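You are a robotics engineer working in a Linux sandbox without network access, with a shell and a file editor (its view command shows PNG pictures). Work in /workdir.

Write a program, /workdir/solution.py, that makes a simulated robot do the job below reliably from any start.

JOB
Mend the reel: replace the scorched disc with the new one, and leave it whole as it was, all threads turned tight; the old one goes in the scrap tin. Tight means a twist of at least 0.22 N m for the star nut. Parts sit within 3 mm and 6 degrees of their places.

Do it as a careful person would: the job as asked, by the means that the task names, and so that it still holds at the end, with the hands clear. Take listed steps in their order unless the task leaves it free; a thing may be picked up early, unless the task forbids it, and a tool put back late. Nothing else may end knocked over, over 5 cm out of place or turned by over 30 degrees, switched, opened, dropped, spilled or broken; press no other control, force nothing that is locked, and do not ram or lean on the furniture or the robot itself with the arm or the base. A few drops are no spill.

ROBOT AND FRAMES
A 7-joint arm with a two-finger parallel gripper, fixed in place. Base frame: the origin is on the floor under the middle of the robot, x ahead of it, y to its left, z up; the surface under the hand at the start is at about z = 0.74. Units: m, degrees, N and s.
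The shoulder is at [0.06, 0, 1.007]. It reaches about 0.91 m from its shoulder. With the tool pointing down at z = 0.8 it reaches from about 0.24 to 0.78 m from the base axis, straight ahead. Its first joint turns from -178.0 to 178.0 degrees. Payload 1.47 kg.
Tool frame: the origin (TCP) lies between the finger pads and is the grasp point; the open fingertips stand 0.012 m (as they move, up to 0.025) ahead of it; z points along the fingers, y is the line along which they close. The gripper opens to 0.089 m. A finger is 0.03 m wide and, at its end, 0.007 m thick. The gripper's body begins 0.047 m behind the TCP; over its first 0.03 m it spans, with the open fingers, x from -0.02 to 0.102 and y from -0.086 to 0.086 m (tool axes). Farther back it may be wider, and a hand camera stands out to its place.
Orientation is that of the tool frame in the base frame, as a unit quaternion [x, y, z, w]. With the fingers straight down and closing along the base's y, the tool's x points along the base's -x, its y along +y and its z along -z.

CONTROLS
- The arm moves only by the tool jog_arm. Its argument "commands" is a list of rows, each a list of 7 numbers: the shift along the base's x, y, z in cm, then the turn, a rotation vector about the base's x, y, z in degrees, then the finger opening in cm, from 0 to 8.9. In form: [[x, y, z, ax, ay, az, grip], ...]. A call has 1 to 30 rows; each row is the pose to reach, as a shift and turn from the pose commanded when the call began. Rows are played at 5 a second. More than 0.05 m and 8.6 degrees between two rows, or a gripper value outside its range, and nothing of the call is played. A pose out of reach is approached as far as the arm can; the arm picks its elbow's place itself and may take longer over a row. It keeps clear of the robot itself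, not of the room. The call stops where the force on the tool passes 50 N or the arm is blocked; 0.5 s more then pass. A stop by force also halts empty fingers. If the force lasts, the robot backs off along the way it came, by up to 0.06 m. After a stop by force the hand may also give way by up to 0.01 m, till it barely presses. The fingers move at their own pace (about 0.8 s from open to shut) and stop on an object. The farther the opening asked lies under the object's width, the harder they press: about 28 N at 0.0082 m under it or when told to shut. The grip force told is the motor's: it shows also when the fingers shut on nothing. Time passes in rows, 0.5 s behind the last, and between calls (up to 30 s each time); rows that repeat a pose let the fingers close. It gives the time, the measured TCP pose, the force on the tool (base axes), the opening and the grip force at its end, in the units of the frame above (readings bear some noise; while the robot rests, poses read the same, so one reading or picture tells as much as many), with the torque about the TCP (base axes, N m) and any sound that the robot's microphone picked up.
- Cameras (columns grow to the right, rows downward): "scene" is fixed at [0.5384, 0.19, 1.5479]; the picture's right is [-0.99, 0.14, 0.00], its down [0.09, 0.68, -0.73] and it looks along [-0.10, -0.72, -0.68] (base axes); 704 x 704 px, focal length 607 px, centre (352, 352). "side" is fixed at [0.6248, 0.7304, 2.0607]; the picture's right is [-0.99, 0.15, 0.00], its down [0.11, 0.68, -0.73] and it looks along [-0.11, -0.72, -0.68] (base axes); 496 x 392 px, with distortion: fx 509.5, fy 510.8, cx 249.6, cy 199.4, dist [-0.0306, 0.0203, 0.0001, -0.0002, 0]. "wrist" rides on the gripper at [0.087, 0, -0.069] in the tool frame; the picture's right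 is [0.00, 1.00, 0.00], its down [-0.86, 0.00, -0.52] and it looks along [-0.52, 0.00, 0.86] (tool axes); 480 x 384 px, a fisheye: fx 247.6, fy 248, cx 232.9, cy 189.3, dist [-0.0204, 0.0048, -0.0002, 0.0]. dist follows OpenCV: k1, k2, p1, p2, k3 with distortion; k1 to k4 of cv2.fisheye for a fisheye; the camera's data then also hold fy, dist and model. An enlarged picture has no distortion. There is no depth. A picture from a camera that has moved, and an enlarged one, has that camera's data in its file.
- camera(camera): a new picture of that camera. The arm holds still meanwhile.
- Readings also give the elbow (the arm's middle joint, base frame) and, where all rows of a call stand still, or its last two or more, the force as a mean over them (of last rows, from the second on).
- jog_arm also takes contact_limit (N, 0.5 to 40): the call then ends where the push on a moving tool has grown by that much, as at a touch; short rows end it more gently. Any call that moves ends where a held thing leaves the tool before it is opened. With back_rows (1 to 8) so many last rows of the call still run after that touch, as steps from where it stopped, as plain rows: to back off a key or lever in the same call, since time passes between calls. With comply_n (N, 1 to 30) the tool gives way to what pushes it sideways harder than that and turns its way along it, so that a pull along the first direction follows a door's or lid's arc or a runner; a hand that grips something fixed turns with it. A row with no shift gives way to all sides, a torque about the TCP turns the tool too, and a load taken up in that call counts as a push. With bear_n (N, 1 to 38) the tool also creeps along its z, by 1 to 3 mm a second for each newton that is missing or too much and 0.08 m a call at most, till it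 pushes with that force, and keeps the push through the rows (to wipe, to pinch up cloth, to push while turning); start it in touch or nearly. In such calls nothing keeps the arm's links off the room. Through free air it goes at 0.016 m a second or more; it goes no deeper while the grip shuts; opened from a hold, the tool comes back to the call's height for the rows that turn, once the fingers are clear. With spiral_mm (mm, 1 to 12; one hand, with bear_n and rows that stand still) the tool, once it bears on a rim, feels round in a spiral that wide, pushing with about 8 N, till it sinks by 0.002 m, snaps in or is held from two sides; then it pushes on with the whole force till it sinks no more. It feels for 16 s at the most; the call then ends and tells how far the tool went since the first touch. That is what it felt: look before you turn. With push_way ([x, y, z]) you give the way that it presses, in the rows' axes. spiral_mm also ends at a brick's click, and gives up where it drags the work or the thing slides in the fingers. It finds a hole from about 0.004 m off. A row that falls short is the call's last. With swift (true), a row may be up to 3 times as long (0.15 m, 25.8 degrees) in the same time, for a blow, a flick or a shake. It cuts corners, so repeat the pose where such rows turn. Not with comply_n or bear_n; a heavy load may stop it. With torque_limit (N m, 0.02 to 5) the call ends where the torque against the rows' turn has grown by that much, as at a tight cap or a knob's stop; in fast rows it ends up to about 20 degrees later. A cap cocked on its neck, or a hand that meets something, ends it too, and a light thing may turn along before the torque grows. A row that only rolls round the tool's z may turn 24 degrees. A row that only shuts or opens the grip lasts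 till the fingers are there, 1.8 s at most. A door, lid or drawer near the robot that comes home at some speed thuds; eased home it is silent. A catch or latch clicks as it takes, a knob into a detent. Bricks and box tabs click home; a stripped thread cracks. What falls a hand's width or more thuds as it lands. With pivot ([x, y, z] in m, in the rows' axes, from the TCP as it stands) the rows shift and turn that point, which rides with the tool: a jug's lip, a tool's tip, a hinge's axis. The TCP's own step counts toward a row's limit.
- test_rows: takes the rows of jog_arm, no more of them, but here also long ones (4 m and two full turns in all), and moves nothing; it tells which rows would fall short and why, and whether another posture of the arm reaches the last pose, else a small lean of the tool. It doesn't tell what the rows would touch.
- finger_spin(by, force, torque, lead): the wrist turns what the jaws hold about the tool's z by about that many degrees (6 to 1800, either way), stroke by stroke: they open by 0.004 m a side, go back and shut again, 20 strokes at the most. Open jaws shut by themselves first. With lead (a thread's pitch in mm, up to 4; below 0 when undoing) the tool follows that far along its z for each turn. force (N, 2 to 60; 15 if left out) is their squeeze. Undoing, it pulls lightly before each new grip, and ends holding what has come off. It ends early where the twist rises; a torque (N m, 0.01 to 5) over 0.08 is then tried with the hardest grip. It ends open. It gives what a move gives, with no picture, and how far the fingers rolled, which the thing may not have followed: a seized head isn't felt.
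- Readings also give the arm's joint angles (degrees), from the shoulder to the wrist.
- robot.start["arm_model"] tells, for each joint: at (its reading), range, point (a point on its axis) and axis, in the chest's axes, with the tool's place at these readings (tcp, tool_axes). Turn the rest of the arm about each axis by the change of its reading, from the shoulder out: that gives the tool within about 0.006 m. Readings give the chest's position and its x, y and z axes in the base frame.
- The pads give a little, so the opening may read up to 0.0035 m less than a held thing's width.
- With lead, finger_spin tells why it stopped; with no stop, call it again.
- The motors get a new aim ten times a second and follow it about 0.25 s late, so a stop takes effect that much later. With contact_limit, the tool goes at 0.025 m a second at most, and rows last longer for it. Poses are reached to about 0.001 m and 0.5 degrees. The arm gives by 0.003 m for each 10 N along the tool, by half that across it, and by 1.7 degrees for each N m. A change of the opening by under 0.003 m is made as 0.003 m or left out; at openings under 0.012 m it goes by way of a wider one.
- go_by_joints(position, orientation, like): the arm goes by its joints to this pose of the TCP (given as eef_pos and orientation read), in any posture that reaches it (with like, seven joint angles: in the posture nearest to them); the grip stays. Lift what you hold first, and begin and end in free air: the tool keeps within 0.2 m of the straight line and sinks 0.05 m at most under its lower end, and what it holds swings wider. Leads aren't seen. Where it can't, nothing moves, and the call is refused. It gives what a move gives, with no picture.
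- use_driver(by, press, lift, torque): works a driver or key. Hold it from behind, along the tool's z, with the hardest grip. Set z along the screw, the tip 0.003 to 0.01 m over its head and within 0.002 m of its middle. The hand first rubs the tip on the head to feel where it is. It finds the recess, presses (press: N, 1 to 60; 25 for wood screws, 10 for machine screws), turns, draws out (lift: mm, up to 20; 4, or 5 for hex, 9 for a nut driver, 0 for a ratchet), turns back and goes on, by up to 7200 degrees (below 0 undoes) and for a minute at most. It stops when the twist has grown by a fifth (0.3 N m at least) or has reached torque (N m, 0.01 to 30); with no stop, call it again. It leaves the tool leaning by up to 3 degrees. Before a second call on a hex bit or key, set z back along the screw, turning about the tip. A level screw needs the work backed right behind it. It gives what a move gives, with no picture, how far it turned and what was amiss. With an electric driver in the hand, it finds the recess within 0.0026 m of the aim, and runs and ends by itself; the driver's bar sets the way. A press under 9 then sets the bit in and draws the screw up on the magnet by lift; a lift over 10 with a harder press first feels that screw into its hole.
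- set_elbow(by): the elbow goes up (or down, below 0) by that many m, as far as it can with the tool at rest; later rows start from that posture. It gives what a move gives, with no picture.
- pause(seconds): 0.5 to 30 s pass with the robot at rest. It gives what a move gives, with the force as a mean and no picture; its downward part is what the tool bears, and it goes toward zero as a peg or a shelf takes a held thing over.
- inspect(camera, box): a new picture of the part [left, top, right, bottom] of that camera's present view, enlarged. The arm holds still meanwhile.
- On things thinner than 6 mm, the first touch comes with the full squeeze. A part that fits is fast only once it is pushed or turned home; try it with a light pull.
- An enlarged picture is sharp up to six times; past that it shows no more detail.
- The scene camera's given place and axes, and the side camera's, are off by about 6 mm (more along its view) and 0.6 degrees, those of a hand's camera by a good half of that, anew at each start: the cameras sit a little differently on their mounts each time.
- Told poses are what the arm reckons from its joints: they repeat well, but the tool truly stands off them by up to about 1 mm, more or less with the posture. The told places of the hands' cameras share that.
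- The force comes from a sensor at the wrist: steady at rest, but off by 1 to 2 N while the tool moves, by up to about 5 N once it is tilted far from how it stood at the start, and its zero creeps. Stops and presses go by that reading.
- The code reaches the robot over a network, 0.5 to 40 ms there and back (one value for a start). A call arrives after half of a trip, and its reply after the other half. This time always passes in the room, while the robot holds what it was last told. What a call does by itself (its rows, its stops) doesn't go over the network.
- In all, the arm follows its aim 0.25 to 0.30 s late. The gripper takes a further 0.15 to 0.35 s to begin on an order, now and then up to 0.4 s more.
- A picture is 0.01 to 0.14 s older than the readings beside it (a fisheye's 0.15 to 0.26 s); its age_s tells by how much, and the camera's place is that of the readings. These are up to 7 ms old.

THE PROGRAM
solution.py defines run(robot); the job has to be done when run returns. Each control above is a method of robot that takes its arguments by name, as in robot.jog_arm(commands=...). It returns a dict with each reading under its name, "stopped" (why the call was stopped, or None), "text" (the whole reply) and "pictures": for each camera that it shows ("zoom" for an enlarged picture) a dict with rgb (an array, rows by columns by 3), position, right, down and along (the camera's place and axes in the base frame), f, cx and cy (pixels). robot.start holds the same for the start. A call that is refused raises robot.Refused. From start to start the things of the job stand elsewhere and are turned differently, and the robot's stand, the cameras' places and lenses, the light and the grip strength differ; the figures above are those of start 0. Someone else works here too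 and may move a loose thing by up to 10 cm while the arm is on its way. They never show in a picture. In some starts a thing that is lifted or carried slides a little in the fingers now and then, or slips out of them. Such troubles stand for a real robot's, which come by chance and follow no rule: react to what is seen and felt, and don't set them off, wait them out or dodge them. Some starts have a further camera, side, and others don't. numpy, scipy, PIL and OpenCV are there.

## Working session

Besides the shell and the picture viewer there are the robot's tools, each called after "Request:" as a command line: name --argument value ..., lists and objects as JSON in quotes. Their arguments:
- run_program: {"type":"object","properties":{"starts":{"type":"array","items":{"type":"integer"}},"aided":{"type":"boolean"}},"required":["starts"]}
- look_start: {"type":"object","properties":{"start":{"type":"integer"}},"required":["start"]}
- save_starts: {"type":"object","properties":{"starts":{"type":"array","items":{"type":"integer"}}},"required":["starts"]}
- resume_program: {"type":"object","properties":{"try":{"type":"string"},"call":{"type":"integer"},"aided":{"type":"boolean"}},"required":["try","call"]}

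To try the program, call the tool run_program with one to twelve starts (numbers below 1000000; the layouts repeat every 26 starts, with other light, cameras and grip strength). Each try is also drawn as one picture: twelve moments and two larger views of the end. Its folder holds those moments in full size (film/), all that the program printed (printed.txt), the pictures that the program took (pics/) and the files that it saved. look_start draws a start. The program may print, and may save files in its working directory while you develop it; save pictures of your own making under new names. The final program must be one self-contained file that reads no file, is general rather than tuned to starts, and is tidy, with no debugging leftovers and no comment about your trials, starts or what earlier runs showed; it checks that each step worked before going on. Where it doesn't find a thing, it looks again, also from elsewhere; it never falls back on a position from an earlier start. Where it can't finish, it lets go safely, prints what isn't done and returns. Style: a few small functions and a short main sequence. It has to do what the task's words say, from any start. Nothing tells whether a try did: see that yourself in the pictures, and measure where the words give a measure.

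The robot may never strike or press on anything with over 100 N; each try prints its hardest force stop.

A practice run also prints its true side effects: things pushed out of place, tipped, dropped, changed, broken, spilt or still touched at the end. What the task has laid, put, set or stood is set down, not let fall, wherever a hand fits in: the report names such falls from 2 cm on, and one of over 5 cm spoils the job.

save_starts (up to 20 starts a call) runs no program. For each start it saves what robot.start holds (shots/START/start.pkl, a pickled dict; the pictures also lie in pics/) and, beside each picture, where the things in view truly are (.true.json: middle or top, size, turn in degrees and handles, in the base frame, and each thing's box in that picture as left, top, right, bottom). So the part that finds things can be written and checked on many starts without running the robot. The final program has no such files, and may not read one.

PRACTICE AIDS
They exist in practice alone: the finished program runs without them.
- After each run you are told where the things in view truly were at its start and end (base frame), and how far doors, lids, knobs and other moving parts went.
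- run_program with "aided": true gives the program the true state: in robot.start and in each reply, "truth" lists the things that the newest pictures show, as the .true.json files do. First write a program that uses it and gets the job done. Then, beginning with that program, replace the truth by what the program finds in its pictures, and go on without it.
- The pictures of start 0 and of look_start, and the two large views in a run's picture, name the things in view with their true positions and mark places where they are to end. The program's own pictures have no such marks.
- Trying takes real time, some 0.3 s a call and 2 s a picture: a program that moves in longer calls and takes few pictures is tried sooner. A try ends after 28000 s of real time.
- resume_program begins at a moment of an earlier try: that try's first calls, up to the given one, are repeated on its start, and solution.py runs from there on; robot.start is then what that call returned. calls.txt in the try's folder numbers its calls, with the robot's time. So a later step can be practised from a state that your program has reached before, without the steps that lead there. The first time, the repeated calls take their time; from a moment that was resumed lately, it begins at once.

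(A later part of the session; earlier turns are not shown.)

```bash
cd /workdir && ls && cat build.sh && wc -l src/*.py && cat src/a_head.py
```

```text
build.sh
dev
mont.py
pics
runs
shots
show.sh
solution.py
src
start0
tr.sh
#!/bin/bash
cd /workdir; cat src/a_head.py src/b_vision.py src/c_arm.py src/d_job.py > solution.py
[ "$1" = dev ] && cat src/z_dev.py >> solution.py
python3 -c "import solution"
  111 src/a_head.py
  201 src/b_vision.py
  153 src/c_arm.py
  530 src/d_job.py
   62 src/z_dev.py
 1057 total
"""Mend the reel: swap its scorched drag disc for the new one and screw it together again."""
from collections import namedtuple
from contextlib import suppress
from itertools import islice

import cv2
import numpy as np
from scipy.optimize import least_squares
from scipy.spatial.distance import cdist
from scipy.spatial.transform import Rotation as Rot

TABLE = 0.74                        # height of the bench
SHOULDER = np.array([0.06, 0.0, 1.007])
UP = np.array([0.0, 0.0, 1.0])
CRUISE = TABLE + 0.165              # tool height at which the fingers and a small part clear the reel
TIN_FLOOR = 0.004                   # over the bench
BOARD, BACK_PLATE = 0.022, 0.028    # over the bench
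THREAD = 0.007                      # how far the nut goes down from the first turn till it is tight
THREAD_TURN = 6 * 360 + 47          # and how far it turns meanwhile
PITCH = 0.00125
STROKE = 240                        # degrees that the wrist turns the nut in one grip
TIGHT = 0.28                        # N m
LEVEL = 5                           # degrees of slant up to which a part counts as lying flat
TRIES = 8
ANGLES = np.radians(np.arange(0, 360, 4))
TILTS = [Rot.from_euler("ZYZ", [towards, tilt, 30], degrees=True)
         for tilt in (2, 16, 30, 45, 89) for towards in range(0, 360, 15)]

# outline: radii of the top face at ANGLES; period: turn after which it looks the same (0: round);
# height: top face over the bench when it lies there; seat: the same on the spindle;
# width: between the fingers; bite: how far the fingertips go under the top face; wall: height of its rim.
Part = namedtuple("Part", "name colour outline period bore height seat width bite wall", defaults=[0] * 7)


def circle(radius):
    return np.full(len(ANGLES), radius)


STAR = 0.0190 + 0.0034 * np.cos(6 * ANGLES)
OBLONG = ((np.cos(ANGLES) / 0.065) ** 10 + (np.sin(ANGLES) / 0.05) ** 10) ** -0.1
NUT = Part("star nut", "brass", STAR, 60, 0.0042, 0.016, 0.117, 0.039, 0.0135, 0.010)
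SPRING = Part("spring pack", "blue", circle(0.0127), 0, 0.0064, 0.0135, 0.1015, 0.024, 0.0105, 0.0135)
COLLAR = Part("thrust collar", "steel", circle(0.0168), 0, 0.0064, 0.010, 0.088, 0.033, 0.008, 0.010)
SPOOL = Part("spool", "brass", circle(0.0159), 0, 0.0057, 0.044, 0.078, 0.032, 0.0095, 0.012)
OLD_DISC = Part("scorched disc", "dark", circle(0.0219), 0, 0.0064, 0.010, 0.051, 0.044, 0.0055, 0.010)
NEW_DISC = Part("new disc", "orange", circle(0.0219), 0, 0.0064, 0.010, 0.051, 0.044, 0.0055, 0.010)
BOSS = Part("star nut", "brass", circle(0.0092), 0, 0.0055, 0.016)
FLANGE = Part("spool", "maroon", circle(0.055), 0, 0, 0.032, 0.066)
TIN = Part("scrap tin", "red", OBLONG, 180, 0, 0.022)

# Heights over the bench of what a part may lie on.
LEVELS = (0, BOARD, BACK_PLATE, FLANGE.height, FLANGE.seat)

# Tests on warmth (log of red over blue), redness (log of red over green) and brightness.
COLOURS = {
    "brass": lambda warm, red, value: (warm > 0.3) & (red < 0.85) & (value > 60),
    "blue": lambda warm, red, value: warm < -0.3,
    "steel": lambda warm, red, value: (abs(warm) < 0.65) & (value > 60),
    "dark": lambda warm, red, value: (warm > -0.3) & (red < 0.8) & (value < 120),
    "orange": lambda warm, red, value: (warm > 0.45) & (red < 0.75) & (value > 85),
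    "maroon": lambda warm, red, value: (red > 0.25) & (red < 1.05) & (value < 135),
    "red": lambda warm, red, value: red > 0.9,
}

# Where a part's top face is, how it is turned, and how well its edges were seen (0 to 1).
Pose = namedtuple("Pose", "at rot score", defaults=[1.0])


class Trouble(Exception):
    """A step that could not be done."""


class Slip(Trouble):
    """A step that may work when the part is looked for and taken again."""


class Drop(Slip):
    """The held part has fallen out of the fingers."""


def spin(degrees):
    return Rot.from_euler("z", degrees, degrees=True)


def heading(rot):
    x = rot.apply([1.0, 0.0, 0.0])
    return np.degrees(np.arctan2(x[1], x[0]))


def slant(rot):
    """How far a part is out of level, in degrees."""
    return np.degrees(np.arccos(np.clip(rot.apply(UP)[2], -1, 1)))


def tilt_of(rot):
    """The shortest turn that gives a level part this slant."""
    return Rot.align_vectors([rot.apply(UP)], [UP])[0]


def wrap(angle, period=360):
    return (angle + period / 2) % period - period / 2


def point(xy, z):
    return np.array([xy[0], xy[1], z])


def apart(a, b):
    """Distance as seen from above."""
    return np.linalg.norm((a - b)[..., :2], axis=-1)
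```

```bash
cd /workdir && cat src/c_arm.py
```

```text
# ---------------------------------------------------------------- moving

def down(yaw, lean=0):
    """The tool pointing down, with its camera side at heading `yaw`, leaning about its y axis."""
    return spin(yaw) * Rot.from_euler("xy", [180, 0], degrees=True) * Rot.from_euler("y", lean, degrees=True)


def bearing(at):
    return np.degrees(np.arctan2(at[1] - SHOULDER[1], at[0] - SHOULDER[0]))


def wrist_angle(at, rot):
    return wrap(bearing(at) - heading(rot))


def reaches(at, rot):
    """Whether the arm's wrist, which is set back and inward from the tool, gets there."""
    axis, out = rot.apply(UP), at - SHOULDER
    side = out - (out @ axis) * axis
    return np.linalg.norm(out - 0.247 * axis - 0.076 * side / np.linalg.norm(side)) < 0.645


def within_reach(at, rot):
    """The nearest place at that height, towards the robot, that the tool gets to."""
    inward = spin(bearing(at)).apply([-0.002, 0, 0])
    return next((at + n * inward for n in range(200) if reaches(at + n * inward, rot)), at)


def lookout(towards):
    """A tool pose high over the bench at that bearing."""
    return point(SHOULDER + spin(towards).apply([0.48, 0, 0]), TABLE + 0.31), down(towards + 90)


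def grasp_depth(part):
    """How far a held part's top face lies ahead of the TCP; the fingertips advance as they close."""
    return np.sqrt(0.055 ** 2 - (part.width / 2 - 0.009) ** 2) - 0.03 - part.bite


class Arm:
    """The robot, with the commanded pose kept track of and the hand camera calibrated."""

    def __init__(self, robot):
        self.robot, self.reading = robot, robot.start
        self.at, self.rot = self.measured()
        self.grip = 0.089
        self.mount = np.zeros(6)
        self.held = None
        self.cameras = sorted(robot.start["pictures"], key=lambda camera: camera != "wrist")

    def measured(self):
        return np.array(self.reading["eef_pos"]), Rot.from_quat(self.reading["orientation"])

    def call(self, name, **arguments):
        reply = getattr(self.robot, name)(**arguments)
        if "eef_pos" in reply:
            self.reading = reply
        if self.held and self.reading["opening"] < self.held.width - 0.005:
            part, self.held = self.held, None
            self.at, self.rot = self.measured()
            raise Drop(f"the {part.name} left the fingers")
        return reply

    def unfold(self, towards):
        """Bring the hand to the lookout at that bearing, in the plain elbow-up posture."""
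        at, rot = lookout(towards)
        self.call("go_by_joints", position=at.tolist(), orientation=rot.as_quat().tolist(),
                  like=[float(towards), 10, 0, 95, 0, 75, -90])
        self.at, self.rot = at, rot

    def straighten(self):
        """Bring the elbow back over the hand if it has wandered far to the side."""
        towards = bearing(self.at)
        if abs(self.reading["joint angles"][0] - towards) > (125 if self.held else 55):
            self.move(within_reach(point(self.at, max(self.at[2], TABLE + 0.22)), self.rot))
            self.move(*lookout(towards))
            with suppress(self.robot.Refused):
                self.call("set_elbow", by=0.3)
                self.unfold(towards)

    def move(self, at=None, rot=None, grip=None, pace=0.04, roll=8, pivot=(0, 0, 0), hold=0, **limits):
        """Go straight to a pose, turning about the tool point `pivot`. Returns why it stopped, if it did."""
        at, rot = self.at if at is None else at, self.rot if rot is None else rot
        self.grip = self.grip if grip is None else min(grip, 0.089)
        at0, rot0 = self.at, self.rot
        yaw = wrap(bearing(at) - bearing(at0)) - wrist_angle(at, rot) + wrist_angle(at0, rot0)
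        lean0, lean = [(r * down(heading(r)).inv()).as_rotvec() for r in (rot0, rot)]
        start, way = at0 + rot0.apply(pivot), at + rot.apply(pivot) - at0 - rot0.apply(pivot)

        def on_the_way(share):
            turned = Rot.from_rotvec(lean0 + share * (lean - lean0)) * down(heading(rot0) + share * yaw)
            return start + share * way - turned.apply(pivot), turned

        count = np.ceil(max(1, np.linalg.norm(way) / pace, abs(yaw) / roll + np.linalg.norm(lean - lean0) / 0.14))
        shares = np.r_[np.arange(1, count + 1) / count, np.ones(hold)]
        for batch in np.array_split(shares, np.ceil(len(shares) / 30)):
            rows = [[*(100 * (p - self.at)), *(r * self.rot.inv()).as_rotvec(degrees=True), 100 * self.grip]
                    for p, r in map(on_the_way, batch)]
            reply = self.call("jog_arm", commands=np.array(rows).tolist(), **limits)
            self.at, self.rot = on_the_way(batch[-1])
            stopped = reply["stopped"] or ("out of reach" in reply["text"] and "out of reach")
            if stopped:
                self.at, self.rot = self.measured()
                if "row's line" in stopped and np.linalg.norm(way) > 0.002:
                    self.at, self.rot = on_the_way(np.clip((self.at - at0) @ way / (way @ way), 0, 1))
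                return stopped
        if "bear_n" in limits:
            self.at, self.rot = self.measured()
        return None

    def shift(self, height, **options):
        return self.move(self.at + height * UP, **options)

    def swing(self, rot, pivot):
        """Turn the tool about its point `pivot`."""
        if self.move(self.at + self.rot.apply(pivot) - rot.apply(pivot), rot, pivot=pivot, contact_limit=15):
            raise Slip("the hand had no room to lean")

    def travel(self, at, rot, grip=None):
        """Go to a pose by way of the cruising height, unless it is close by, and go down warily."""
        legs = [(at, rot)]
        if apart(at, self.at) > 0.02 or (rot * self.rot.inv()).magnitude() > 0.3:
            self.straighten()
            height = CRUISE + 0.03 * (self.held is SPOOL)
            legs = [(point(self.at, max(height, self.at[2])), self.rot), (point(at, max(height, at[2])), rot)] + legs
        for place, turn in legs:
            place = within_reach(place, turn)
            if np.linalg.norm(place - self.at) > 0.0005 or (turn * self.rot.inv()).magnitude() > 0.005 or grip:
                limits = {"contact_limit": 10} if place[2] < min(CRUISE, self.at[2] - 0.002) else {}
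                stopped, grip = self.move(place, turn, grip, **limits), None
                if stopped:
                    raise Slip(f"the way was cut short ({stopped})")

    def picture(self, camera="wrist", centre=None, half=0.0):
        """A new picture, enlarged to `half` metres round `centre` if that is given."""
        self.call("pause", seconds=0.5)
        if centre is None:
            pic = self.call("camera", camera=camera)["pictures"][camera]
        else:
            pic = self.call("inspect", camera=camera, box=self.box(centre, half))["pictures"]["zoom"]
        return remount({**pic, "tool": self.measured()[1]}, self.mount) if camera == "wrist" else pic

    def box(self, centre, half):
        """The part of the hand camera's view that shows `half` metres round a point."""
        start = self.robot.start
        at, rot = self.measured()
        as_at_start = start["eef_pos"] + (Rot.from_quat(start["orientation"]) * rot.inv()).apply(
            centre + flat(half * np.exp(1j * ANGLES)) - at)
        pixels = project(start["pictures"]["wrist"], as_at_start)
        size = start["pictures"]["wrist"]["rgb"].shape[1::-1]
        low = np.clip(pixels.min(0) - 8, 0, np.array(size) - 40)
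        return [int(v) for v in (*low, *np.clip(pixels.max(0) + 8, low + 40, size))]
```

```bash
cd /workdir && cat src/d_job.py
```

```text
# ---------------------------------------------------------------- the bench

class Bench:
    """Where the reel stands, where each loose thing was last seen or felt, and which grips have just missed."""

    def __init__(self, nut, knobs):
        self.axis = point(nut.at, TABLE)
        self.back = bearing(nut.at) + wrap(knobs + 90 - bearing(nut.at), 180)
        self.home = down(self.back + 90)
        self.seen = {part.name: self.seat(part) for part in (SPRING, COLLAR, SPOOL, OLD_DISC)}
        self.seen[NUT.name] = nut
        self.star = heading(nut.rot)
        self.felt, self.missed = [], []

    def seat(self, part):
        return Pose(self.axis + part.seat * UP, spin(self.back + 90))

    def on_spindle(self, pose):
        return apart(pose.at, self.axis) < 0.005

    def floor(self, part, at):
        """How high over the bench the spool, back plate or board is that bears a part at that place."""
        behind, beside, _ = spin(-self.back).apply(at - self.axis)
        spool = self.seen[SPOOL.name].at
        if part is not SPOOL and apart(at, spool) < 0.055:
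            return spool[2] - SPOOL.wall - TABLE
        if apart(at, self.axis) < 0.06:
            return BACK_PLATE
        return BOARD if abs(behind - 0.015) < 0.09 and abs(beside) < 0.08 else 0

    def open_to_hand(self, at):
        """Whether a place is in reach and clear of the leaflet behind the reel."""
        behind, beside, _ = spin(-self.back).apply(at - self.axis)
        return 0.25 < apart(at, SHOULDER) < 0.9 and (behind < 0.13 or abs(beside) > 0.17)

    def weigh(self, part, pose):
        """A match with its score lowered where the reel or another part could be taken for this one."""
        others = [seen.at for name, seen in self.seen.items() if name not in (part.name, TIN.name)]
        trust = 0.7 if apart(np.array(others), pose.at).min() < 0.015 else 0.82 if self.floor(part, pose.at) else 1
        return pose if self.on_spindle(pose) else pose._replace(score=trust * pose.score)

    def obstacles(self, but):
        """Points on the upper edges of everything but that part."""
        ring = flat(np.exp(1j * ANGLES))
        square = ring / abs(ring).max(1, keepdims=True)
        board, foot = square * [0.09, 0.08, 0] + [0.015, 0, BOARD], square * [0.015, 0.04, 0] + [0.088, 0, 0.032]
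        fixed = np.vstack([board, foot, 0.06 * ring + BACK_PLATE * UP, 0.005 * ring + NUT.seat * UP])
        points = [self.axis + spin(self.back).apply(fixed), *self.felt]
        for part in (NUT, SPRING, COLLAR, SPOOL, OLD_DISC, NEW_DISC, TIN):
            if part.name in self.seen and part.name != but.name:
                edges = [ring * part.outline[:, None]]
                if part is SPOOL:
                    edges += [0.055 * ring - 0.012 * UP] + [0.007 * ring + [x, 0, 0.012] for x in (-0.04, 0.04)]
                points.append(self.seen[part.name].at + self.seen[part.name].rot.apply(np.vstack(edges)))
        return np.vstack(points)

    def free_spot(self, part, room=0.05):
        """The nearest place on the robot's side of the reel with that much room round the part."""
        room += (FLANGE if part is SPOOL else part).outline.max()
        offsets = np.mgrid[-0.28:0.001:0.01, -0.3:0.301:0.01, 0:1].reshape(3, -1).T
        spots = self.axis + spin(self.back).apply(offsets)
        gaps = cdist(spots[:, :2], self.obstacles(part)[:, :2]).min(1)
        distance, far = apart(spots, self.axis), apart(spots, SHOULDER)
        cost = distance + 10 * np.maximum(room - gaps, 0) + (distance < 0.1) + (far < 0.36) + (far > 0.66)
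        return Pose(spots[cost.argmin()] + part.height * UP, spin(self.back + 90))

    def clearest(self, part, at, turns):
        """Of these orientations of the tool round a part, the one that keeps it clearest of the rest."""
        others = self.obstacles(part) - at

        def cost(rot):
            x, y, z = rot.inv().apply(others).T
            fingers = np.maximum(abs(x) - 0.015, abs(y) - part.width / 2 - 0.02 + 0.2 * z)
            body = np.max([x - 0.11, -x - np.where(z < -0.07, 0.065, 0.02), abs(y) - 0.086], axis=0)
            pinch = np.max(0.01 - fingers, where=z < 0.025, initial=0)
            bump = np.max(0.02 - body, where=z < -0.035, initial=0)
            corners = at + rot.apply([[a, b, -0.047] for a in (-0.03, 0.11) for b in (-0.086, 0.086)])
            behind = max(0, spin(-self.back).apply(corners - self.axis)[:, 0].max() - 0.11)
            low = max(0, TABLE + 0.02 - corners[:, 2].min())
            awkward = 0.03 * max(0, abs(wrist_angle(at, rot)) - 152) + (not reaches(at + 0.05 * UP, rot))
            unusual = 0.005 * (180 - slant(rot) + (rot * self.home.inv()).magnitude())
            tried = 0.2 * sum(abs(wrap(heading(rot) - yaw, 180)) < 15 for yaw in self.missed)
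            return 20 * (pinch + bump + low) + behind + awkward + unusual + tried

        return min(turns, key=cost)

    def grip_turn(self, part, pose):
        """The tool's orientation for taking a part there; across its level diameter if it leans."""
        period = 180 if part is SPOOL or LEVEL < slant(pose.rot) < 120 else part.period or 10
        tilt = tilt_of(pose.rot) if part is SPOOL else Rot.identity()
        yaws = heading(tilt.inv() * pose.rot if period > 10 else self.home) + np.arange(0, 360, period)
        if self.on_spindle(pose):
            return down(min(yaws, key=lambda yaw: abs(wrap(yaw - heading(self.home)))))
        at = pose.at + tilt.apply(grasp_depth(part) * UP)
        leans = [0] if reaches(at + 0.05 * UP, self.home) else range(-24, 25, 2)
        return self.clearest(part, at, [tilt * down(yaw, lean) for yaw in yaws for lean in leans])


# ---------------------------------------------------------------- finding

def reel_guesses(arm):
    """Places where the cameras show something like the spool, with the arm in one place after another."""
    for towards in (None, 0, -45, 45):
        if towards is not None:
            arm.unfold(towards)
        middle = point(SHOULDER + [0.4, 0, 0], TABLE + FLANGE.seat)
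        found = [match(arm.picture(camera), FLANGE, middle, 0.65) for camera in arm.cameras]
        yield from (pose.at for pose in sorted(found, key=lambda pose: -pose.score)
                    if pose.score > 0.4 and 0.4 < apart(pose.at, SHOULDER) < 0.8)


def survey(arm):
    """Find the reel, and calibrate the hand camera on its nut from two opposite sides."""
    for guess in reel_guesses(arm):
        arm.unfold(bearing(guess))
        arm.move(within_reach(point(guess, TABLE + 0.23), arm.rot), grip=0.089)
        pic = arm.picture(centre=point(guess, TABLE + NUT.seat), half=0.1)
        nut = match(pic, NUT, point(guess, TABLE + NUT.seat), 0.08)
        if nut.score < 0.6:
            continue
        spool = point(nut.at, TABLE + SPOOL.seat)
        views, home = [], Bench(nut, knob_line(pic, spool)).home
        for height, side in ((0.06, 180), (0.012, 180), (0.012, 0), (0.06, 0)):
            arm.move(nut.at + height * UP, spin(side) * home, roll=20 if len(views) == 2 else 8)
            views.append(arm.picture(centre=nut.at, half=0.05))
        mount, nut = fit_mount(views, refine(pic, NUT, nut))
        if nut.score > 0.5:
            arm.mount = mount
            return Bench(nut, knob_line(remount(views[-1], mount), point(nut.at, TABLE + SPOOL.seat)))
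        arm.shift(0.05)
    raise Trouble("the reel was not found")


def resting(pic, bench, part, near, half):
    """Matches of a level part that lies on something or is threaded on the spindle, the best first."""
    found = [pose for level in LEVELS
             for pose in islice(matches(pic, part, point(near, TABLE + level + part.height), half), 3)
             if abs(bench.floor(part, pose.at) - level) < 0.003 and apart(pose.at, bench.axis) > 0.004 + part.width / 2]
    if part.bore and apart(near, bench.axis) < 1.5 * half:
        found.append(best(match(pic, part, bench.axis + height * UP, 0.003)
                          for height in np.arange(part.seat, NUT.seat + part.height, 0.006)))
    found = [pose for pose in found if bench.open_to_hand(pose.at) and (part is not SPOOL or on_flange(pic, pose.at))]
    return sorted((bench.weigh(part, pose) for pose in found), key=lambda pose: -pose.score)


def glance(bench, pics, parts):
    """Note where these pictures show these things on the bench."""
    for part in parts:
        pose = best(match(pic, part, bench.axis + part.height * UP, 0.5) for pic in pics)
        if pose.score > 0.7 and bench.open_to_hand(pose.at):
            bench.seen[part.name] = pose


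def guesses(arm, bench, part):
    """Places to look for a thing: where it was last, then what the cameras show from several sides."""
    if part.name in bench.seen:
        yield bench.seen[part.name]
    last = bench.seen.get(part.name, bench.seat(part)).at
    around = [bench.axis + spin(bench.back).apply([-0.1, beside, 0]) for beside in (-0.25, 0, 0.25)]
    for place, side in [(last, 90), (last, -90)] + [(place, side) for place in around for side in (90, -90)]:
        arm.travel(point(place, TABLE + 0.28), down(bearing(place) + side), None if arm.held else 0.089)
        for camera in arm.cameras:
            found = resting(arm.picture(camera), bench, part, place, 0.35)
            yield from (pose for pose in found[:2] if pose.score > 0.38)


def sightings(arm, bench, part):
    """Hover over each guess in turn, and yield the rough poses of what may be the thing."""
    for guess in guesses(arm, bench, part):
        rot = bench.grip_turn(arm.held or part, guess._replace(rot=spin(heading(guess.rot))))
        arm.travel(point(guess.at, max(guess.at[2] + 0.11, CRUISE)), rot, None if arm.held else 0.089)
        pic = arm.picture(centre=guess.at, half=0.11)
        found = resting(pic, bench, part, guess.at, 0.09)
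        yield from (turned(pic, part, pose) for pose in found[:2] if pose.score > 0.24)


def turned(pic, part, pose):
    """The pose with the spool's turn read from its knobs."""
    if part is not SPOOL:
        return pose
    return pose._replace(rot=tilt_of(pose.rot) * spin(knob_line(pic, pose.at, tilt_of(pose.rot))))


def close_look(arm, bench, part, rough):
    """A level part's exact pose, from close above a rough one."""
    arm.travel(rough.at + 0.055 * UP, bench.grip_turn(part, rough), part.width + 0.02)
    pic = arm.picture(centre=rough.at, half=0.055)
    pose = best([rough._replace(score=0), *resting(pic, bench, part, rough.at, 0.025)])
    if bench.on_spindle(pose) and pose.score:
        height = max(passing(pic, pose.at, bench.axis)[2] - TABLE, part.seat)
        pose = match(pic, part, bench.axis + height * UP, 0.003)._replace(score=pose.score)
    elif part is NUT and match(pic, BOSS, pose.at, 0.008).score > 0.37:
        star = refine(pic, NUT, match(pic, NUT, pose.at + (NUT.wall - NUT.height) * UP, 0.008))
        return Pose(star.at - NUT.wall * UP, star.rot * Rot.from_euler("ZX", [30, 180], degrees=True), pose.score)
    return turned(pic, part, refine(pic, part, pose))._replace(score=pose.score)


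def side_looks(arm, bench, part, rough):
    """The pose of a part that leans or stands on edge, from looks at a slant from four sides."""
    near, pics = rough.at + 0.008 * UP, []
    for side in (90, 135, -135, -90):
        rot = down(bench.back + side)
        arm.travel(point(near + rot.apply([0.09, 0, 0]), CRUISE + 0.01), rot, 0.089)
        pics.append(arm.picture(centre=near, half=0.06))
    poses = [match(pic, part, near, 0.025, tilted=True) for pic in pics]
    middle = crossing(pics, [pose.at - pose.rot.apply(part.wall / 2 * UP) for pose in poses],
                      [pose.score ** 8 + 1e-9 for pose in poses])
    pic, pose = max(zip(pics, poses), key=lambda pair: pair[1].score)
    rot = pose.rot * spin(-30) if slant(pose.rot) > LEVEL else pose.rot
    return turned(pic, part, Pose(middle + rot.apply(part.wall / 2 * UP), rot, pose.score))


def find(arm, bench, part):
    """Hover over a part, wherever and however it now lies, and return its pose."""
    for rough in sightings(arm, bench, part):
        pose = close_look(arm, bench, part, rough)
        if 0.2 < pose.score < 0.75 and not bench.on_spindle(rough):
            tilted = bench.weigh(part, side_looks(arm, bench, part, rough))
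            agrees = slant(tilted.rot) < LEVEL and apart(tilted.at, pose.at) < 0.004
            pose = pose._replace(score=tilted.score) if agrees else tilted
        if pose.score > (0.4 if bench.on_spindle(pose) else 0.45):
            bench.seen[part.name] = pose
            return pose
    raise Trouble(f"the {part.name} was not found")


def find_tin(arm, bench):
    for pose in sightings(arm, bench, TIN):
        if pose.score > 0.5:
            bench.seen[TIN.name] = pose
            return pose
    raise Trouble("the scrap tin was not found")


# ---------------------------------------------------------------- handling

def close_on(arm, part):
    arm.move(grip=part.width - 0.01, hold=1)
    if abs(arm.reading["opening"] - part.width) > 0.004:
        let_go(arm, part)
        raise Slip(f"the fingers missed the {part.name}")
    arm.held = part


def let_go(arm, part, play=0.016):
    arm.held = None
    arm.move(grip=part.width + play)


def grasp(arm, bench, part, at, rot):
    """Lower the open fingers round a part and close them; where they land on something, try further out."""
    aside = rot.apply([0.009, 0, 0])
    for place in (at, at + aside * np.sign(aside @ (at - bench.axis))):
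        arm.travel(place - rot.apply(0.03 * UP), rot, part.width + 0.016)
        arm.move(place, pace=0.005, contact_limit=3)
        stop = arm.measured()[0]
        if stop[2] < place[2] + 0.0018:
            break
        arm.move(stop + 0.002 * UP)
    bench.missed.append(heading(rot))
    close_on(arm, part)
    bench.missed.clear()


def tip_flat(arm, bench, part, pose):
    """Carry a part that leans, stands on edge or lies upside down to a clear spot, and tip it over there."""
    start, leans, bite = 0, [45 * (slant(pose.rot) > 60)], 0.005
    if slant(pose.rot) > 120:
        start, leans, bite = -12, [70, 45], 0.0015
    part = part._replace(width=part.width / 2 + part.outline.max(), bite=bite)
    middle, rot = grasp_depth(part) * UP, bench.grip_turn(part, pose) * Rot.from_euler("y", start, degrees=True)
    grasp(arm, bench, part, pose.at - pose.rot.apply(part.wall / 2 * UP) - rot.apply(middle), rot)
    spot = bench.free_spot(part, 0.1)
    turns = [down(bearing(spot.at) + side, 70) for side in (70, 90, 110, -70, -90, -110)]
    yaw = heading(bench.clearest(part, spot.at + 0.02 * UP, turns))
    arm.travel(spot.at + 0.05 * UP, down(yaw))
    for lean in leans:
        if not arm.held:
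            arm.swing(down(yaw), middle)
            arm.shift(-0.004)
            close_on(arm, part)
            arm.shift(0.012)
        arm.swing(down(yaw, lean), middle)
        arm.shift(-0.06, pace=0.005, contact_limit=3)
        let_go(arm, part, 0.008)
    bench.seen[part.name] = spot
    arm.shift(0.06)


def take(arm, bench, part):
    """Find a part, grip it and lift it free."""
    pose = find(arm, bench, part)
    if slant(pose.rot) > LEVEL and part is not SPOOL:
        tip_flat(arm, bench, part, pose)
        raise Slip(f"the {part.name} had to be tipped over")
    if bench.on_spindle(pose):
        pose = pose._replace(at=point(bench.axis, pose.at[2]))
    rot = bench.grip_turn(part, pose)
    grasp(arm, bench, part, pose.at - rot.apply(grasp_depth(part) * UP), rot)
    at = arm.at
    if part is NUT and bench.on_spindle(pose):
        unscrew(arm, bench)
    elif arm.shift(0.02, pace=0.005, contact_limit=12):
        arm.move(at)
        let_go(arm, part)
        raise Slip(f"the {part.name} did not come up")


def in_hand(arm, part):
    """The held part's pose in the tool frame."""
    at, rot = arm.measured()
    top = at + rot.apply(grasp_depth(part) * UP)
    pic = arm.picture(centre=top, half=0.048 if part is SPOOL else part.outline.max() + 0.012)
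    guess = match(pic, part, top, 0.005)
    if guess.score < 0.45:
        guess = match(pic, part, top, 0.015)
    pose = refine(pic, part, guess, 0.0005, 0.1)
    if np.linalg.norm(pose.at - top) > 0.0012:
        pose = refine(pic, part, guess, 0.005, 0.2)
    pose = turned(pic, part, pose)
    at, rot = arm.measured()
    return Pose(rot.inv().apply(pose.at - at), rot.inv() * pose.rot, pose.score)


def bring(arm, part, top, rot):
    """Hold the part level over a place, its top face at `top`. Returns its pose in the tool frame."""
    arm.travel(top - rot.apply(grasp_depth(part) * UP), rot)
    held = in_hand(arm, part)
    if 2 < slant(rot * held.rot) < 20:
        rot = tilt_of(rot * held.rot).inv() * rot
    if part is SPOOL:
        rot = spin(wrap(heading(rot) - heading(rot * held.rot), 180)) * rot
    arm.move(top - rot.apply(held.at), rot)
    return held


def gap_over(arm, held, height):
    """How far the held part's top face is over that height."""
    at, rot = arm.measured()
    return (at + rot.apply(held.at))[2] - height


def lower(arm, held, height):
    """Lower the held part till it rests, and tell how far its top face then is over `height`."""
    arm.shift(-gap_over(arm, held, height) - 0.008, pace=0.005, contact_limit=3)
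    return gap_over(arm, held, height)


def lands(arm, part, spot, rot):
    """Lower the held part onto a spot, and tell whether it got all the way down."""
    return lower(arm, bring(arm, part, spot.at + 0.03 * UP, rot), spot.at[2]) < 0.007


def leave(arm, bench, part, place):
    """Let go of a part that rests at its place, and return where it is then seen."""
    let_go(arm, part)
    bench.seen[part.name] = place._replace(rot=spin(heading(arm.rot)))
    arm.travel(point(arm.at, max(CRUISE, arm.at[2] + 0.04)), arm.rot)
    return find(arm, bench, part)


def park(arm, bench, part):
    """Set the held part down on the bench, trying another spot if it comes down on something."""
    for _ in range(3):
        spot = bench.free_spot(part)
        if lands(arm, part, spot, bench.home):
            break
        bench.felt.append(spot.at)
    if bench.on_spindle(leave(arm, bench, part, spot)):
        raise Slip(f"the {part.name} is still on the spindle")


def scrap(arm, bench, part):
    spot = Pose(point(find_tin(arm, bench).at, TABLE + TIN_FLOOR + part.height), spin(0))
    if not lands(arm, part, spot, bench.grip_turn(part, spot)):
        raise Slip(f"the {part.name} did not go down into the tin")
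    pose, tin = leave(arm, bench, part, spot), find_tin(arm, bench)
    if (abs(tin.rot.inv().apply(pose.at - tin.at)[:2]) > [0.045, 0.03]).any() or pose.at[2] > spot.at[2] + 0.008:
        raise Slip(f"the {part.name} is not in the tin")


def check_seat(bench, part, pose):
    seat = bench.seat(part)
    askew = part is SPOOL and abs(wrap(heading(pose.rot) - heading(seat.rot), 180)) > 4
    if askew or not bench.on_spindle(pose) or abs(pose.at[2] - seat.at[2]) > 0.003:
        raise Slip(f"the {part.name} does not sit in its place")


def over_spindle(arm, bench, part, rot):
    return bring(arm, part, bench.axis + (NUT.seat + part.height + 0.008) * UP, rot)


def slide_on(arm, held, height):
    """Lower the held part along the spindle to that height, feeling for the way where it catches."""
    gap = lower(arm, held, height)
    for _ in range(3):
        if gap > 0.0012:
            arm.move(hold=1, bear_n=5, spiral_mm=3)
            gap = lower(arm, held, height)
    if gap > 0.006:
        raise Slip(f"the {arm.held.name} stuck {1000 * gap:.0f} mm too high")


def fit(arm, bench, part):
    seat = bench.seat(part)
    slide_on(arm, over_spindle(arm, bench, part, bench.home), seat.at[2])
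    check_seat(bench, part, leave(arm, bench, part, seat))


# ---------------------------------------------------------------- the thread

def turn_nut(arm, to, middle=grasp_depth(NUT) * UP, **options):
    """Turn the nut about its `middle` in the tool frame to a wrist angle, following the thread."""
    turn = wrist_angle(arm.at, arm.rot) - to
    rot = spin(turn) * arm.rot
    at = arm.at + arm.rot.apply(middle) - rot.apply(middle) + turn / 360 * PITCH * UP
    return arm.move(at, rot, pivot=middle, **options)


def regrip(arm, bench, to):
    """Open, roll back by whole flats to about that wrist angle, and close on the nut again."""
    let_go(arm, NUT)
    turn = 60 * np.round((wrist_angle(arm.at, arm.rot) - to) / 60)
    arm.move(point(bench.axis, arm.at[2]), down(heading(arm.rot) + turn), roll=20)
    close_on(arm, NUT)


def nut_is_caught(arm):
    """Whether the thread holds the nut against a light pull; a free nut comes up by 12 mm."""
    at = arm.at
    caught = bool(arm.shift(0.012, pace=0.002, contact_limit=4))
    if caught:
        arm.move(at)
    return caught


def unscrew(arm, bench):
    for _ in range(16):
        if not nut_is_caught(arm):
            return
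        regrip(arm, bench, STROKE / 2)
        turn_nut(arm, -STROKE / 2, roll=20)
    let_go(arm, NUT)
    raise Trouble("the star nut does not come off")


def twist(arm):
    return np.mean([arm.call("pause", seconds=0.5)["torque"][2] for _ in range(4)])


def tighten(arm, zero):
    """Turn the nut on in small steps while the wrist can; tell whether it then holds the twist asked."""
    while wrist_angle(arm.at, arm.rot) < STROKE / 2 + 20:
        turn_nut(arm, wrist_angle(arm.at, arm.rot) + 4)
        if arm.reading["torque"][2] - zero > 1.3 * TIGHT:
            if twist(arm) - zero > TIGHT or arm.reading["opening"] > NUT.width + 0.0015:
                return True
    return False


def screw_on(arm, bench, part):
    """Start the nut on the thread so that its star will end as it stood, and turn it tight."""
    yaw = bearing(bench.axis) + STROKE / 2
    held = over_spindle(arm, bench, part, down(yaw + wrap(bench.star + THREAD_TURN - yaw, NUT.period)))
    if np.linalg.norm(held.at[:2]) > 0.0025 or 180 - slant(held.rot) > 4:
        raise Slip("the star nut sits askew in the fingers")
    zero = twist(arm)
    slide_on(arm, held, TABLE + NUT.seat + THREAD)
    turn_nut(arm, STROKE / 2, held.at, roll=12)
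    if not nut_is_caught(arm):
        raise Slip("the star nut did not catch the thread")
    bench.seen[NUT.name] = bench.seat(NUT)
    for _ in range(16):
        regrip(arm, bench, -STROKE / 2)
        if turn_nut(arm, STROKE / 2, roll=15, torque_limit=0.15) and tighten(arm, zero):
            return check_seat(bench, part, leave(arm, bench, part, bench.seat(part)))
    let_go(arm, part)
    raise Trouble("the star nut does not get tight")


# ---------------------------------------------------------------- the job

STEPS = [(NUT, park), (SPRING, park), (COLLAR, park), (SPOOL, park), (OLD_DISC, scrap),
         (NEW_DISC, fit), (SPOOL, fit), (COLLAR, fit), (SPRING, fit), (NUT, screw_on)]
WORDS = {park: "take off the {}", scrap: "put the {} in the tin", fit: "fit the {}", screw_on: "screw the {} tight"}


def shift_part(arm, bench, part, put):
    """Take a part and put it somewhere. After a slip, set it down if need be and take it afresh."""
    for _ in range(TRIES):
        try:
            if arm.held and put is not park:
                park(arm, bench, part)
            if not arm.held:
                take(arm, bench, part)
            return put(arm, bench, part)
        except Slip as slip:
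            print(f"{slip}; trying again")
            if isinstance(slip, Drop):
                bench.seen[part.name] = Pose(point(arm.at, TABLE + part.height), spin(heading(arm.rot)))
    raise Trouble(f"the {part.name} could not be put in place")


def withdraw(arm, bench):
    """Set down what is still held, and take the hand clear."""
    try:
        if arm.held:
            park(arm, bench, arm.held)
    except (Trouble, arm.robot.Refused):
        part, arm.held = arm.held, None
        if part:
            arm.shift(-0.25, pace=0.005, contact_limit=3)
            let_go(arm, part)
    arm.move(within_reach(point(arm.at, TABLE + 0.25), arm.rot))


def run(robot):
    arm, bench, steps = Arm(robot), None, list(STEPS)
    try:
        bench = survey(arm)
        glance(bench, robot.start["pictures"].values(), (TIN, NEW_DISC))
        while steps:
            shift_part(arm, bench, *steps[0])
            steps.pop(0)
        print("The reel is mended, and the scorched disc is in the scrap tin.")
    except (Trouble, robot.Refused) as trouble:
        print(f"Stopped: {trouble}. Not done:", "; ".join(WORDS[put].format(part.name) for part, put in steps))
    withdraw(arm, bench)
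```

```bash
cd /workdir && cat src/b_vision.py; cat src/z_dev.py
```

```text
# ---------------------------------------------------------------- seeing

def project(pic, points):
    """Pixel places of points in the base frame."""
    d = np.asarray(points, float) - pic["position"]
    depth = np.maximum(d @ pic["along"], 1e-3)
    x, y = d @ pic["right"] / depth, d @ pic["down"] / depth
    r, k = np.hypot(x, y) + 1e-9, pic.get("dist")
    if pic.get("model") == "fisheye":
        t = np.arctan(r)
        scale = t * np.polyval([*k[::-1], 1], t * t) / r
    else:
        scale = 1 if k is None else np.polyval([k[4], k[1], k[0], 1], np.minimum(r * r, 1))
    return np.stack([pic["cx"] + pic["f"] * x * scale, pic["cy"] + pic.get("fy", pic["f"]) * y * scale], -1)


def sample(pic, points, blur):
    """Colours at a grid of points, smoothed over `blur` metres, and which of them are in view."""
    uv = np.clip(project(pic, points) - 0.5, -9, 9999).astype(np.float32)
    distance = np.linalg.norm(points.mean((0, 1)) - pic["position"])
    image = cv2.GaussianBlur(pic["rgb"].astype(np.float32), (0, 0), max(0.3, blur * pic["f"] / distance))
    seen = ((uv > 0) & (uv < np.array(image.shape[1::-1]) - 1)).all(-1)
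    return cv2.remap(image, uv[..., 0], uv[..., 1], cv2.INTER_LINEAR, borderMode=cv2.BORDER_REPLICATE), seen


def edges_of(part):
    """Points and outward normals, as complex numbers, of the rim and bore of a part's top face."""
    rings = [part.outline * np.exp(1j * ANGLES)] + [part.bore * np.exp(-1j * ANGLES)] * (part.bore > 0)
    normals = np.concatenate([-1j * (np.roll(ring, -1) - np.roll(ring, 1)) for ring in rings])
    return np.concatenate(rings), normals / abs(normals)


def has_colour(part, image):
    red, green, blue = np.moveaxis(image + 5, -1, 0)
    return COLOURS[part.colour](np.log(red / blue), np.log(red / green), image.max(-1))


def template(part, rot, view, step, m):
    """A part's edge directions and body as seen along `view`, on a level grid of `m` cells to each side."""
    points, normals = edges_of(part)
    weights = np.where(np.arange(len(points)) < len(ANGLES), 2.0, 1.0)
    places, tangents = rot.apply(flat(points)), rot.apply(flat(1j * normals))
    if slant(rot) > 1:
        wall = (weights > 1) & (rot.apply(flat(normals)) @ view < 0)
        places = np.vstack([places, places[wall] - rot.apply(part.wall * UP)])
        tangents, weights = np.vstack([tangents, tangents[wall]]), np.r_[weights, weights[wall]]
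    places, tangents = [(v - v[:, 2:] / view[2] * view)[:, :2] for v in (places, tangents)]
    cells, tangents = np.clip(np.rint(places / step) + m, 0, 2 * m).astype(np.int32), tangents @ [1, 1j] + 1e-9
    edges, body = np.zeros((2 * m + 1,) * 2, complex), np.zeros((2 * m + 1,) * 2)
    np.add.at(edges, (cells[:, 1], cells[:, 0]), -tangents ** 2 / abs(tangents) * weights / (weights @ abs(tangents)))
    cv2.fillConvexPoly(body, cv2.convexHull(cells), 1)
    return edges, body / body.sum()


def matches(pic, part, near, half, tilted=False):
    """Matches of a part at the height of `near` and within `half` metres of it, the best first."""
    size, view = part.outline.max(), near - pic["position"]
    step = size / (20 if half < 0.1 else 12)
    m = int((1 + 0.6 * tilted) * size / step) + 2
    grid = np.arange(-int(half / step) - m, int(half / step) + m + 1) * step
    places = near + np.stack([*np.meshgrid(grid, grid), np.zeros((len(grid),) * 2)], -1)
    image, seen = sample(pic, places, step / 2)
    dy, dx = np.gradient(cv2.GaussianBlur(np.log(image + 30), (0, 0), 0.8), axis=(0, 1))
    field = ((dx + 1j * dy) ** 2).sum(-1) * seen
    field /= abs(field) + 0.04 ** 2
    tint = (has_colour(part, image) & seen).astype(np.float32)
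    turns = [rot for rot in TILTS if rot.apply(UP) @ view < -0.38 * np.linalg.norm(view)] if tilted else spins(part)
    scores, chosen = np.full(seen.shape, -1.0), np.zeros(seen.shape, int)
    for n, rot in enumerate(turns):
        edges, body = template(part, rot, view, step, m)
        layer = cv2.filter2D(field.real, -1, edges.real) + cv2.filter2D(field.imag, -1, edges.imag)
        layer *= np.clip(cv2.filter2D(tint, -1, body) / 0.5, 0, 1)
        scores, chosen = np.maximum(scores, layer), np.where(layer > scores, n, chosen)
    scores = np.pad(scores[m:-m, m:-m], m, constant_values=-1)
    while True:
        row, column = np.unravel_index(scores.argmax(), scores.shape)
        yield Pose(places[row, column], turns[chosen[row, column]], scores[row, column])
        scores[max(row - m, 0):row + m, max(column - m, 0):column + m] = -1


def spins(part):
    return [spin(yaw) for yaw in range(0, part.period or 1, 5)]


def match(pic, part, near, half, tilted=False):
    return next(matches(pic, part, near, half, tilted))


def best(poses):
    return max(poses, key=lambda pose: pose.score)


def flat(z):
    return np.stack([z.real, z.imag, np.zeros(z.shape)], -1)


def trace(pic, part, pose, reach):
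    """Pixels of the strongest edges within `reach` of the posed outline, their directions and weights."""
    points, normals = edges_of(part)
    offsets = np.linspace(-reach, reach, 41)
    places = pose.at + flat(points[:, None] + normals[:, None] * offsets) @ pose.rot.as_matrix().T
    image, seen = sample(pic, places, 0.00015)
    strength = np.linalg.norm(np.gradient(np.sqrt(image), axis=1), axis=2) * seen
    peak = strength.argmax(1)
    found = places[np.arange(len(points)), peak]
    pixels = project(pic, found)
    along = project(pic, found + pose.rot.apply(flat(normals * 1e-3j))) - pixels
    across = along[:, ::-1] * [1, -1] / np.linalg.norm(along, axis=1)[:, None]
    view = pose.at - pic["position"]
    shows_chamfer = pose.rot.apply(flat(normals)) @ view < -0.25 * np.linalg.norm(view)
    weights = ((peak > 0) & (peak < 40) & seen.all(1)) * np.where(shows_chamfer, 0.3, 1.0)
    return pixels, across * np.linalg.norm(view) / pic["f"], weights


def misfit(pic, part, pose, traced):
    """Gaps between the traced edges and the posed outline, scaled so that stray ones count little."""
    pixels, across, weights = traced
    gaps = ((project(pic, pose.at + pose.rot.apply(flat(edges_of(part)[0]))) - pixels) * across).sum(1) / 1e-4
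    return weights * np.sign(gaps) * np.sqrt(np.log1p(gaps ** 2)) / 4


def nudge(pose, x):
    return Pose(pose.at + x[:3], Rot.from_rotvec(x[3:6]) * pose.rot)


def refine(pic, part, guess, height_doubt=0.0003, tilt_doubt=0.001):
    """Fit a pose to a part's edges; height and tilt may leave the guess by about their doubts."""
    doubt = np.array([0.01, 0.01, height_doubt, tilt_doubt, tilt_doubt, 0.2 if part.period else 0.001])
    x = np.zeros(6)
    for reach in (0.002, 0.0012, 0.0008):
        traced = trace(pic, part, nudge(guess, x), reach)
        x = least_squares(lambda v: np.r_[misfit(pic, part, nudge(guess, v), traced), v / doubt], x, x_scale=doubt).x
    pose = nudge(guess, x)
    weights = traced[2]
    return pose._replace(score=np.mean(abs(misfit(pic, part, pose, traced)) < 0.35 * weights))


def crossing(pics, points, weights):
    """Where the lines of sight through these points meet."""
    rays = [(at - pic["position"]) / np.linalg.norm(at - pic["position"]) for pic, at in zip(pics, points)]
    across = [weight * (1.01 * np.eye(3) - np.outer(ray, ray)) for ray, weight in zip(rays, weights)]
    return np.linalg.solve(sum(across), sum(matrix @ at for matrix, at in zip(across, points)))


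def passing(pic, at, upright):
    """Where the line of sight through `at` comes closest to a vertical line."""
    ray = at - pic["position"]
    return at + ray * ((upright - at)[:2] @ ray[:2]) / (ray[:2] @ ray[:2])


def knob_line(pic, spool, tilt=Rot.identity()):
    """Heading of the line through the spool's two white knobs."""
    towards = np.angle(complex(*(pic["position"] - spool)[:2]))
    angles = towards + np.radians(np.arange(-105, 106))
    places = spool + flat(np.exp(1j * angles)[:, None] * np.linspace(0.036, 0.044, 5)) @ tilt.as_matrix().T
    image, seen = sample(pic, places, 0.0005)
    white = (image.min(-1) * seen).mean(1)
    knob = (white > (np.median(white) + white.max()) / 2).astype(float)
    middle = np.convolve(knob, np.ones(21), "same").argmax()
    near = abs(np.arange(len(angles)) - middle) < 20
    return np.degrees(np.average(angles, weights=knob * near + 1e-9))


def on_flange(pic, hub):
    """Whether the spool's maroon flange is seen round that place."""
    image, seen = sample(pic, hub + flat(0.028 * np.exp(1j * ANGLES))[None] - SPOOL.wall * UP, 0.001)
    return (has_colour(FLANGE, image) & seen).mean() > 0.3


def remount(pic, mount):
    """A hand-camera picture with its camera shifted and turned by `mount`, in the tool's axes."""
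    tool = pic["tool"]
    turn = Rot.from_rotvec(tool.apply(mount[3:]))
    axes = {name: turn.apply(pic[name]) for name in ("right", "down", "along")}
    return {**pic, **axes, "position": pic["position"] + tool.apply(mount[:3])}


def fit_mount(views, nut):
    """The hand camera's mounting error and the nut's pose that explain all views of the nut."""
    doubt = np.array([0.02, 0.02, 0.0001, 0.001, 0.001, 0.2] + [0.004] * 3 + [0.006] * 3)
    x = np.zeros(12)
    poses = [refine(pic, NUT, match(pic, NUT, nut.at, 0.025)._replace(rot=nut.rot), 0.004, 0.01) for pic in views]
    traces = [trace(pic, NUT, pose, 0.0008) for pic, pose in zip(views, poses)]

    def errors(v):
        gaps = [misfit(remount(pic, v[6:]), NUT, nudge(nut, v), traced) for pic, traced in zip(views, traces)]
        return np.concatenate(gaps + [v / doubt])

    def offsets(v):
        gaps = [project(remount(pic, v[6:]), nut.at + v[:3]) - project(pic, pose.at) for pic, pose in zip(views, poses)]
        return np.concatenate(gaps + [v / doubt])

    x = least_squares(offsets, x, x_scale=doubt).x
    for _ in range(3):
        x = least_squares(errors, x, x_scale=doubt).x
        traces = [trace(remount(pic, x[6:]), NUT, nudge(nut, x), 0.0008) for pic in views]
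    agreement = min(np.mean(abs(gaps) < 0.35 * traced[2])
                    for gaps, traced in zip(np.split(errors(x)[:-12], len(views)), traces))
    return x[6:], nudge(nut, x)._replace(score=agreement)



# ======== development harness ========
import pickle, time, traceback, sys as _sys
np.set_printoptions(precision=4, suppress=True, linewidth=200)
_OUT = []; _print = print
def print(*a, **k):
    line = ' '.join(str(x) for x in a); _OUT.append(line)
    if 'trying again' in line or line.startswith(('Stopped', 'The reel')): _print(_STATE['n'], line)
_TR = []; _LOG = []; _STATE = {'n': 0, 'truth': {}, 'reply': None}
def _fmt(v):
    if isinstance(v, Pose): return 'Pose(%s ypr=%s s=%.2f)' % (np.round(v.at * 1000, 1), None if v.rot is None else np.round(v.rot.as_euler('ZYX', degrees=True), 1), v.score)
    if isinstance(v, Part): return v.name
    if isinstance(v, Rot): return 'R%s' % np.round(v.as_euler('ZYX', degrees=True), 1)
    if isinstance(v, (Arm, Bench, dict)): return '.'
    if isinstance(v, (tuple, list)): return '(' + ','.join(_fmt(x) for x in v) + ')'
    if hasattr(v, 'gi_frame'): return '..'
    if isinstance(v, float): return '%.4f' % v
    return getattr(v, '__name__', None) or str(v)
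def _traced(name):
    f = globals()[name]
    def g(*a, **k):
        if name in ('shift_part', 'unscrew', 'survey'): print('=====', name, _fmt(a))
        r = f(*a, **k)
        print('   >', name, _fmt([x for x in a if not isinstance(x, (Arm, Bench, dict))]), '->', _fmt(r[:2] if name == 'resting' else r))
        return r
    g.__name__ = name
    globals()[name] = g
class _Proxy:
    def __init__(s, robot): s.robot = robot; s.start = robot.start; s.Refused = robot.Refused; _STATE['reply'] = robot.start
    def __getattr__(s, name):
        def f(**k):
            r = getattr(s.robot, name)(**k); _STATE['n'] += 1
            info = {a: b for a, b in k.items() if a not in ('commands', 'orientation', 'position', 'like')}
            if 'commands' in k: info['rows'] = len(k['commands']); info['last'] = np.round(k['commands'][-1], 2).tolist()
            if 'eef_pos' in r: _STATE['reply'] = r; _TR.append(dict(n=_STATE['n'], t=r['t'], p=r['eef_pos'], q=r['orientation'], o=r['opening'], j=r['joint angles'], truth=r.get('truth')))
            if r.get('pictures'):
                for c, pic in r['pictures'].items():
                    _LOG.append(dict(n=_STATE['n'], cam=k.get('camera'), pic=pic, p=_STATE['reply']['eef_pos'], q=_STATE['reply']['orientation'], opening=_STATE['reply']['opening'], truth=r.get('truth'), who=_sys._getframe(3).f_code.co_name))
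            if 'eef_pos' in r and name not in ('camera', 'inspect'):
                print(_STATE['n'], 't%.0f' % r['t'], name, info, 'p', np.round(np.array(r['eef_pos']) * 1000, 1), 'yaw %.1f' % heading(Rot.from_quat(r['orientation'])), 'j7', r['joint angles'][6], 'F', r.get('mean force', r['ft_force']), 'Tz', r['torque'][2], 'o', r['opening'], r['stopped'] or '', ' '.join(l for l in r['text'].split('\n') if not l.startswith(('t:','eef_pos','orientation','ft_force','mean force','torque','opening','grasp_force','joint','elbow','chest','stopped'))))
            else: print(_STATE['n'], name, info)
            for t in r.get('truth') or []:
                c = t.get('centre', t.get('top')); key = (tuple(c), t.get('yaw'), t.get('tilt'))
                if _STATE['truth'].get(t['name']) != key and (r.get('pictures') or r.get('opening', 0) > 0.04 or r.get('stopped')):
                    _STATE['truth'][t['name']] = key; print('      T', t['name'], c, 'yaw', t.get('yaw'), 'tilt', t.get('tilt'), t.get('foot_top_z'))
            return r
        return f
for _n in ('survey', 'resting', 'fit_mount', 'side_looks', 'close_look', 'find_tin', 'in_hand', 'lower', 'twist', 'nut_is_caught', 'shift_part'):
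    if _n in globals(): _traced(_n)
_run = run
def run(robot):
    try:
        _run(_Proxy(robot))
    except Exception:
        _print(traceback.format_exc()); print(traceback.format_exc())
    finally:
        _J = np.array([t['j'] for t in _TR]); _print('joints', ' '.join('%d..%d' % p for p in zip(_J.min(0), _J.max(0))))
        for e in _LOG: e['pic'] = {k: (cv2.imencode('.png', v)[1] if k == 'rgb' else v) for k, v in e['pic'].items()}
        open('trace.txt', 'w').write('\n'.join(_OUT) + '\n')
        pickle.dump(_TR, open('tr.pkl', 'wb'))
        pickle.dump(_LOG, open('log.pkl', 'wb'))
```

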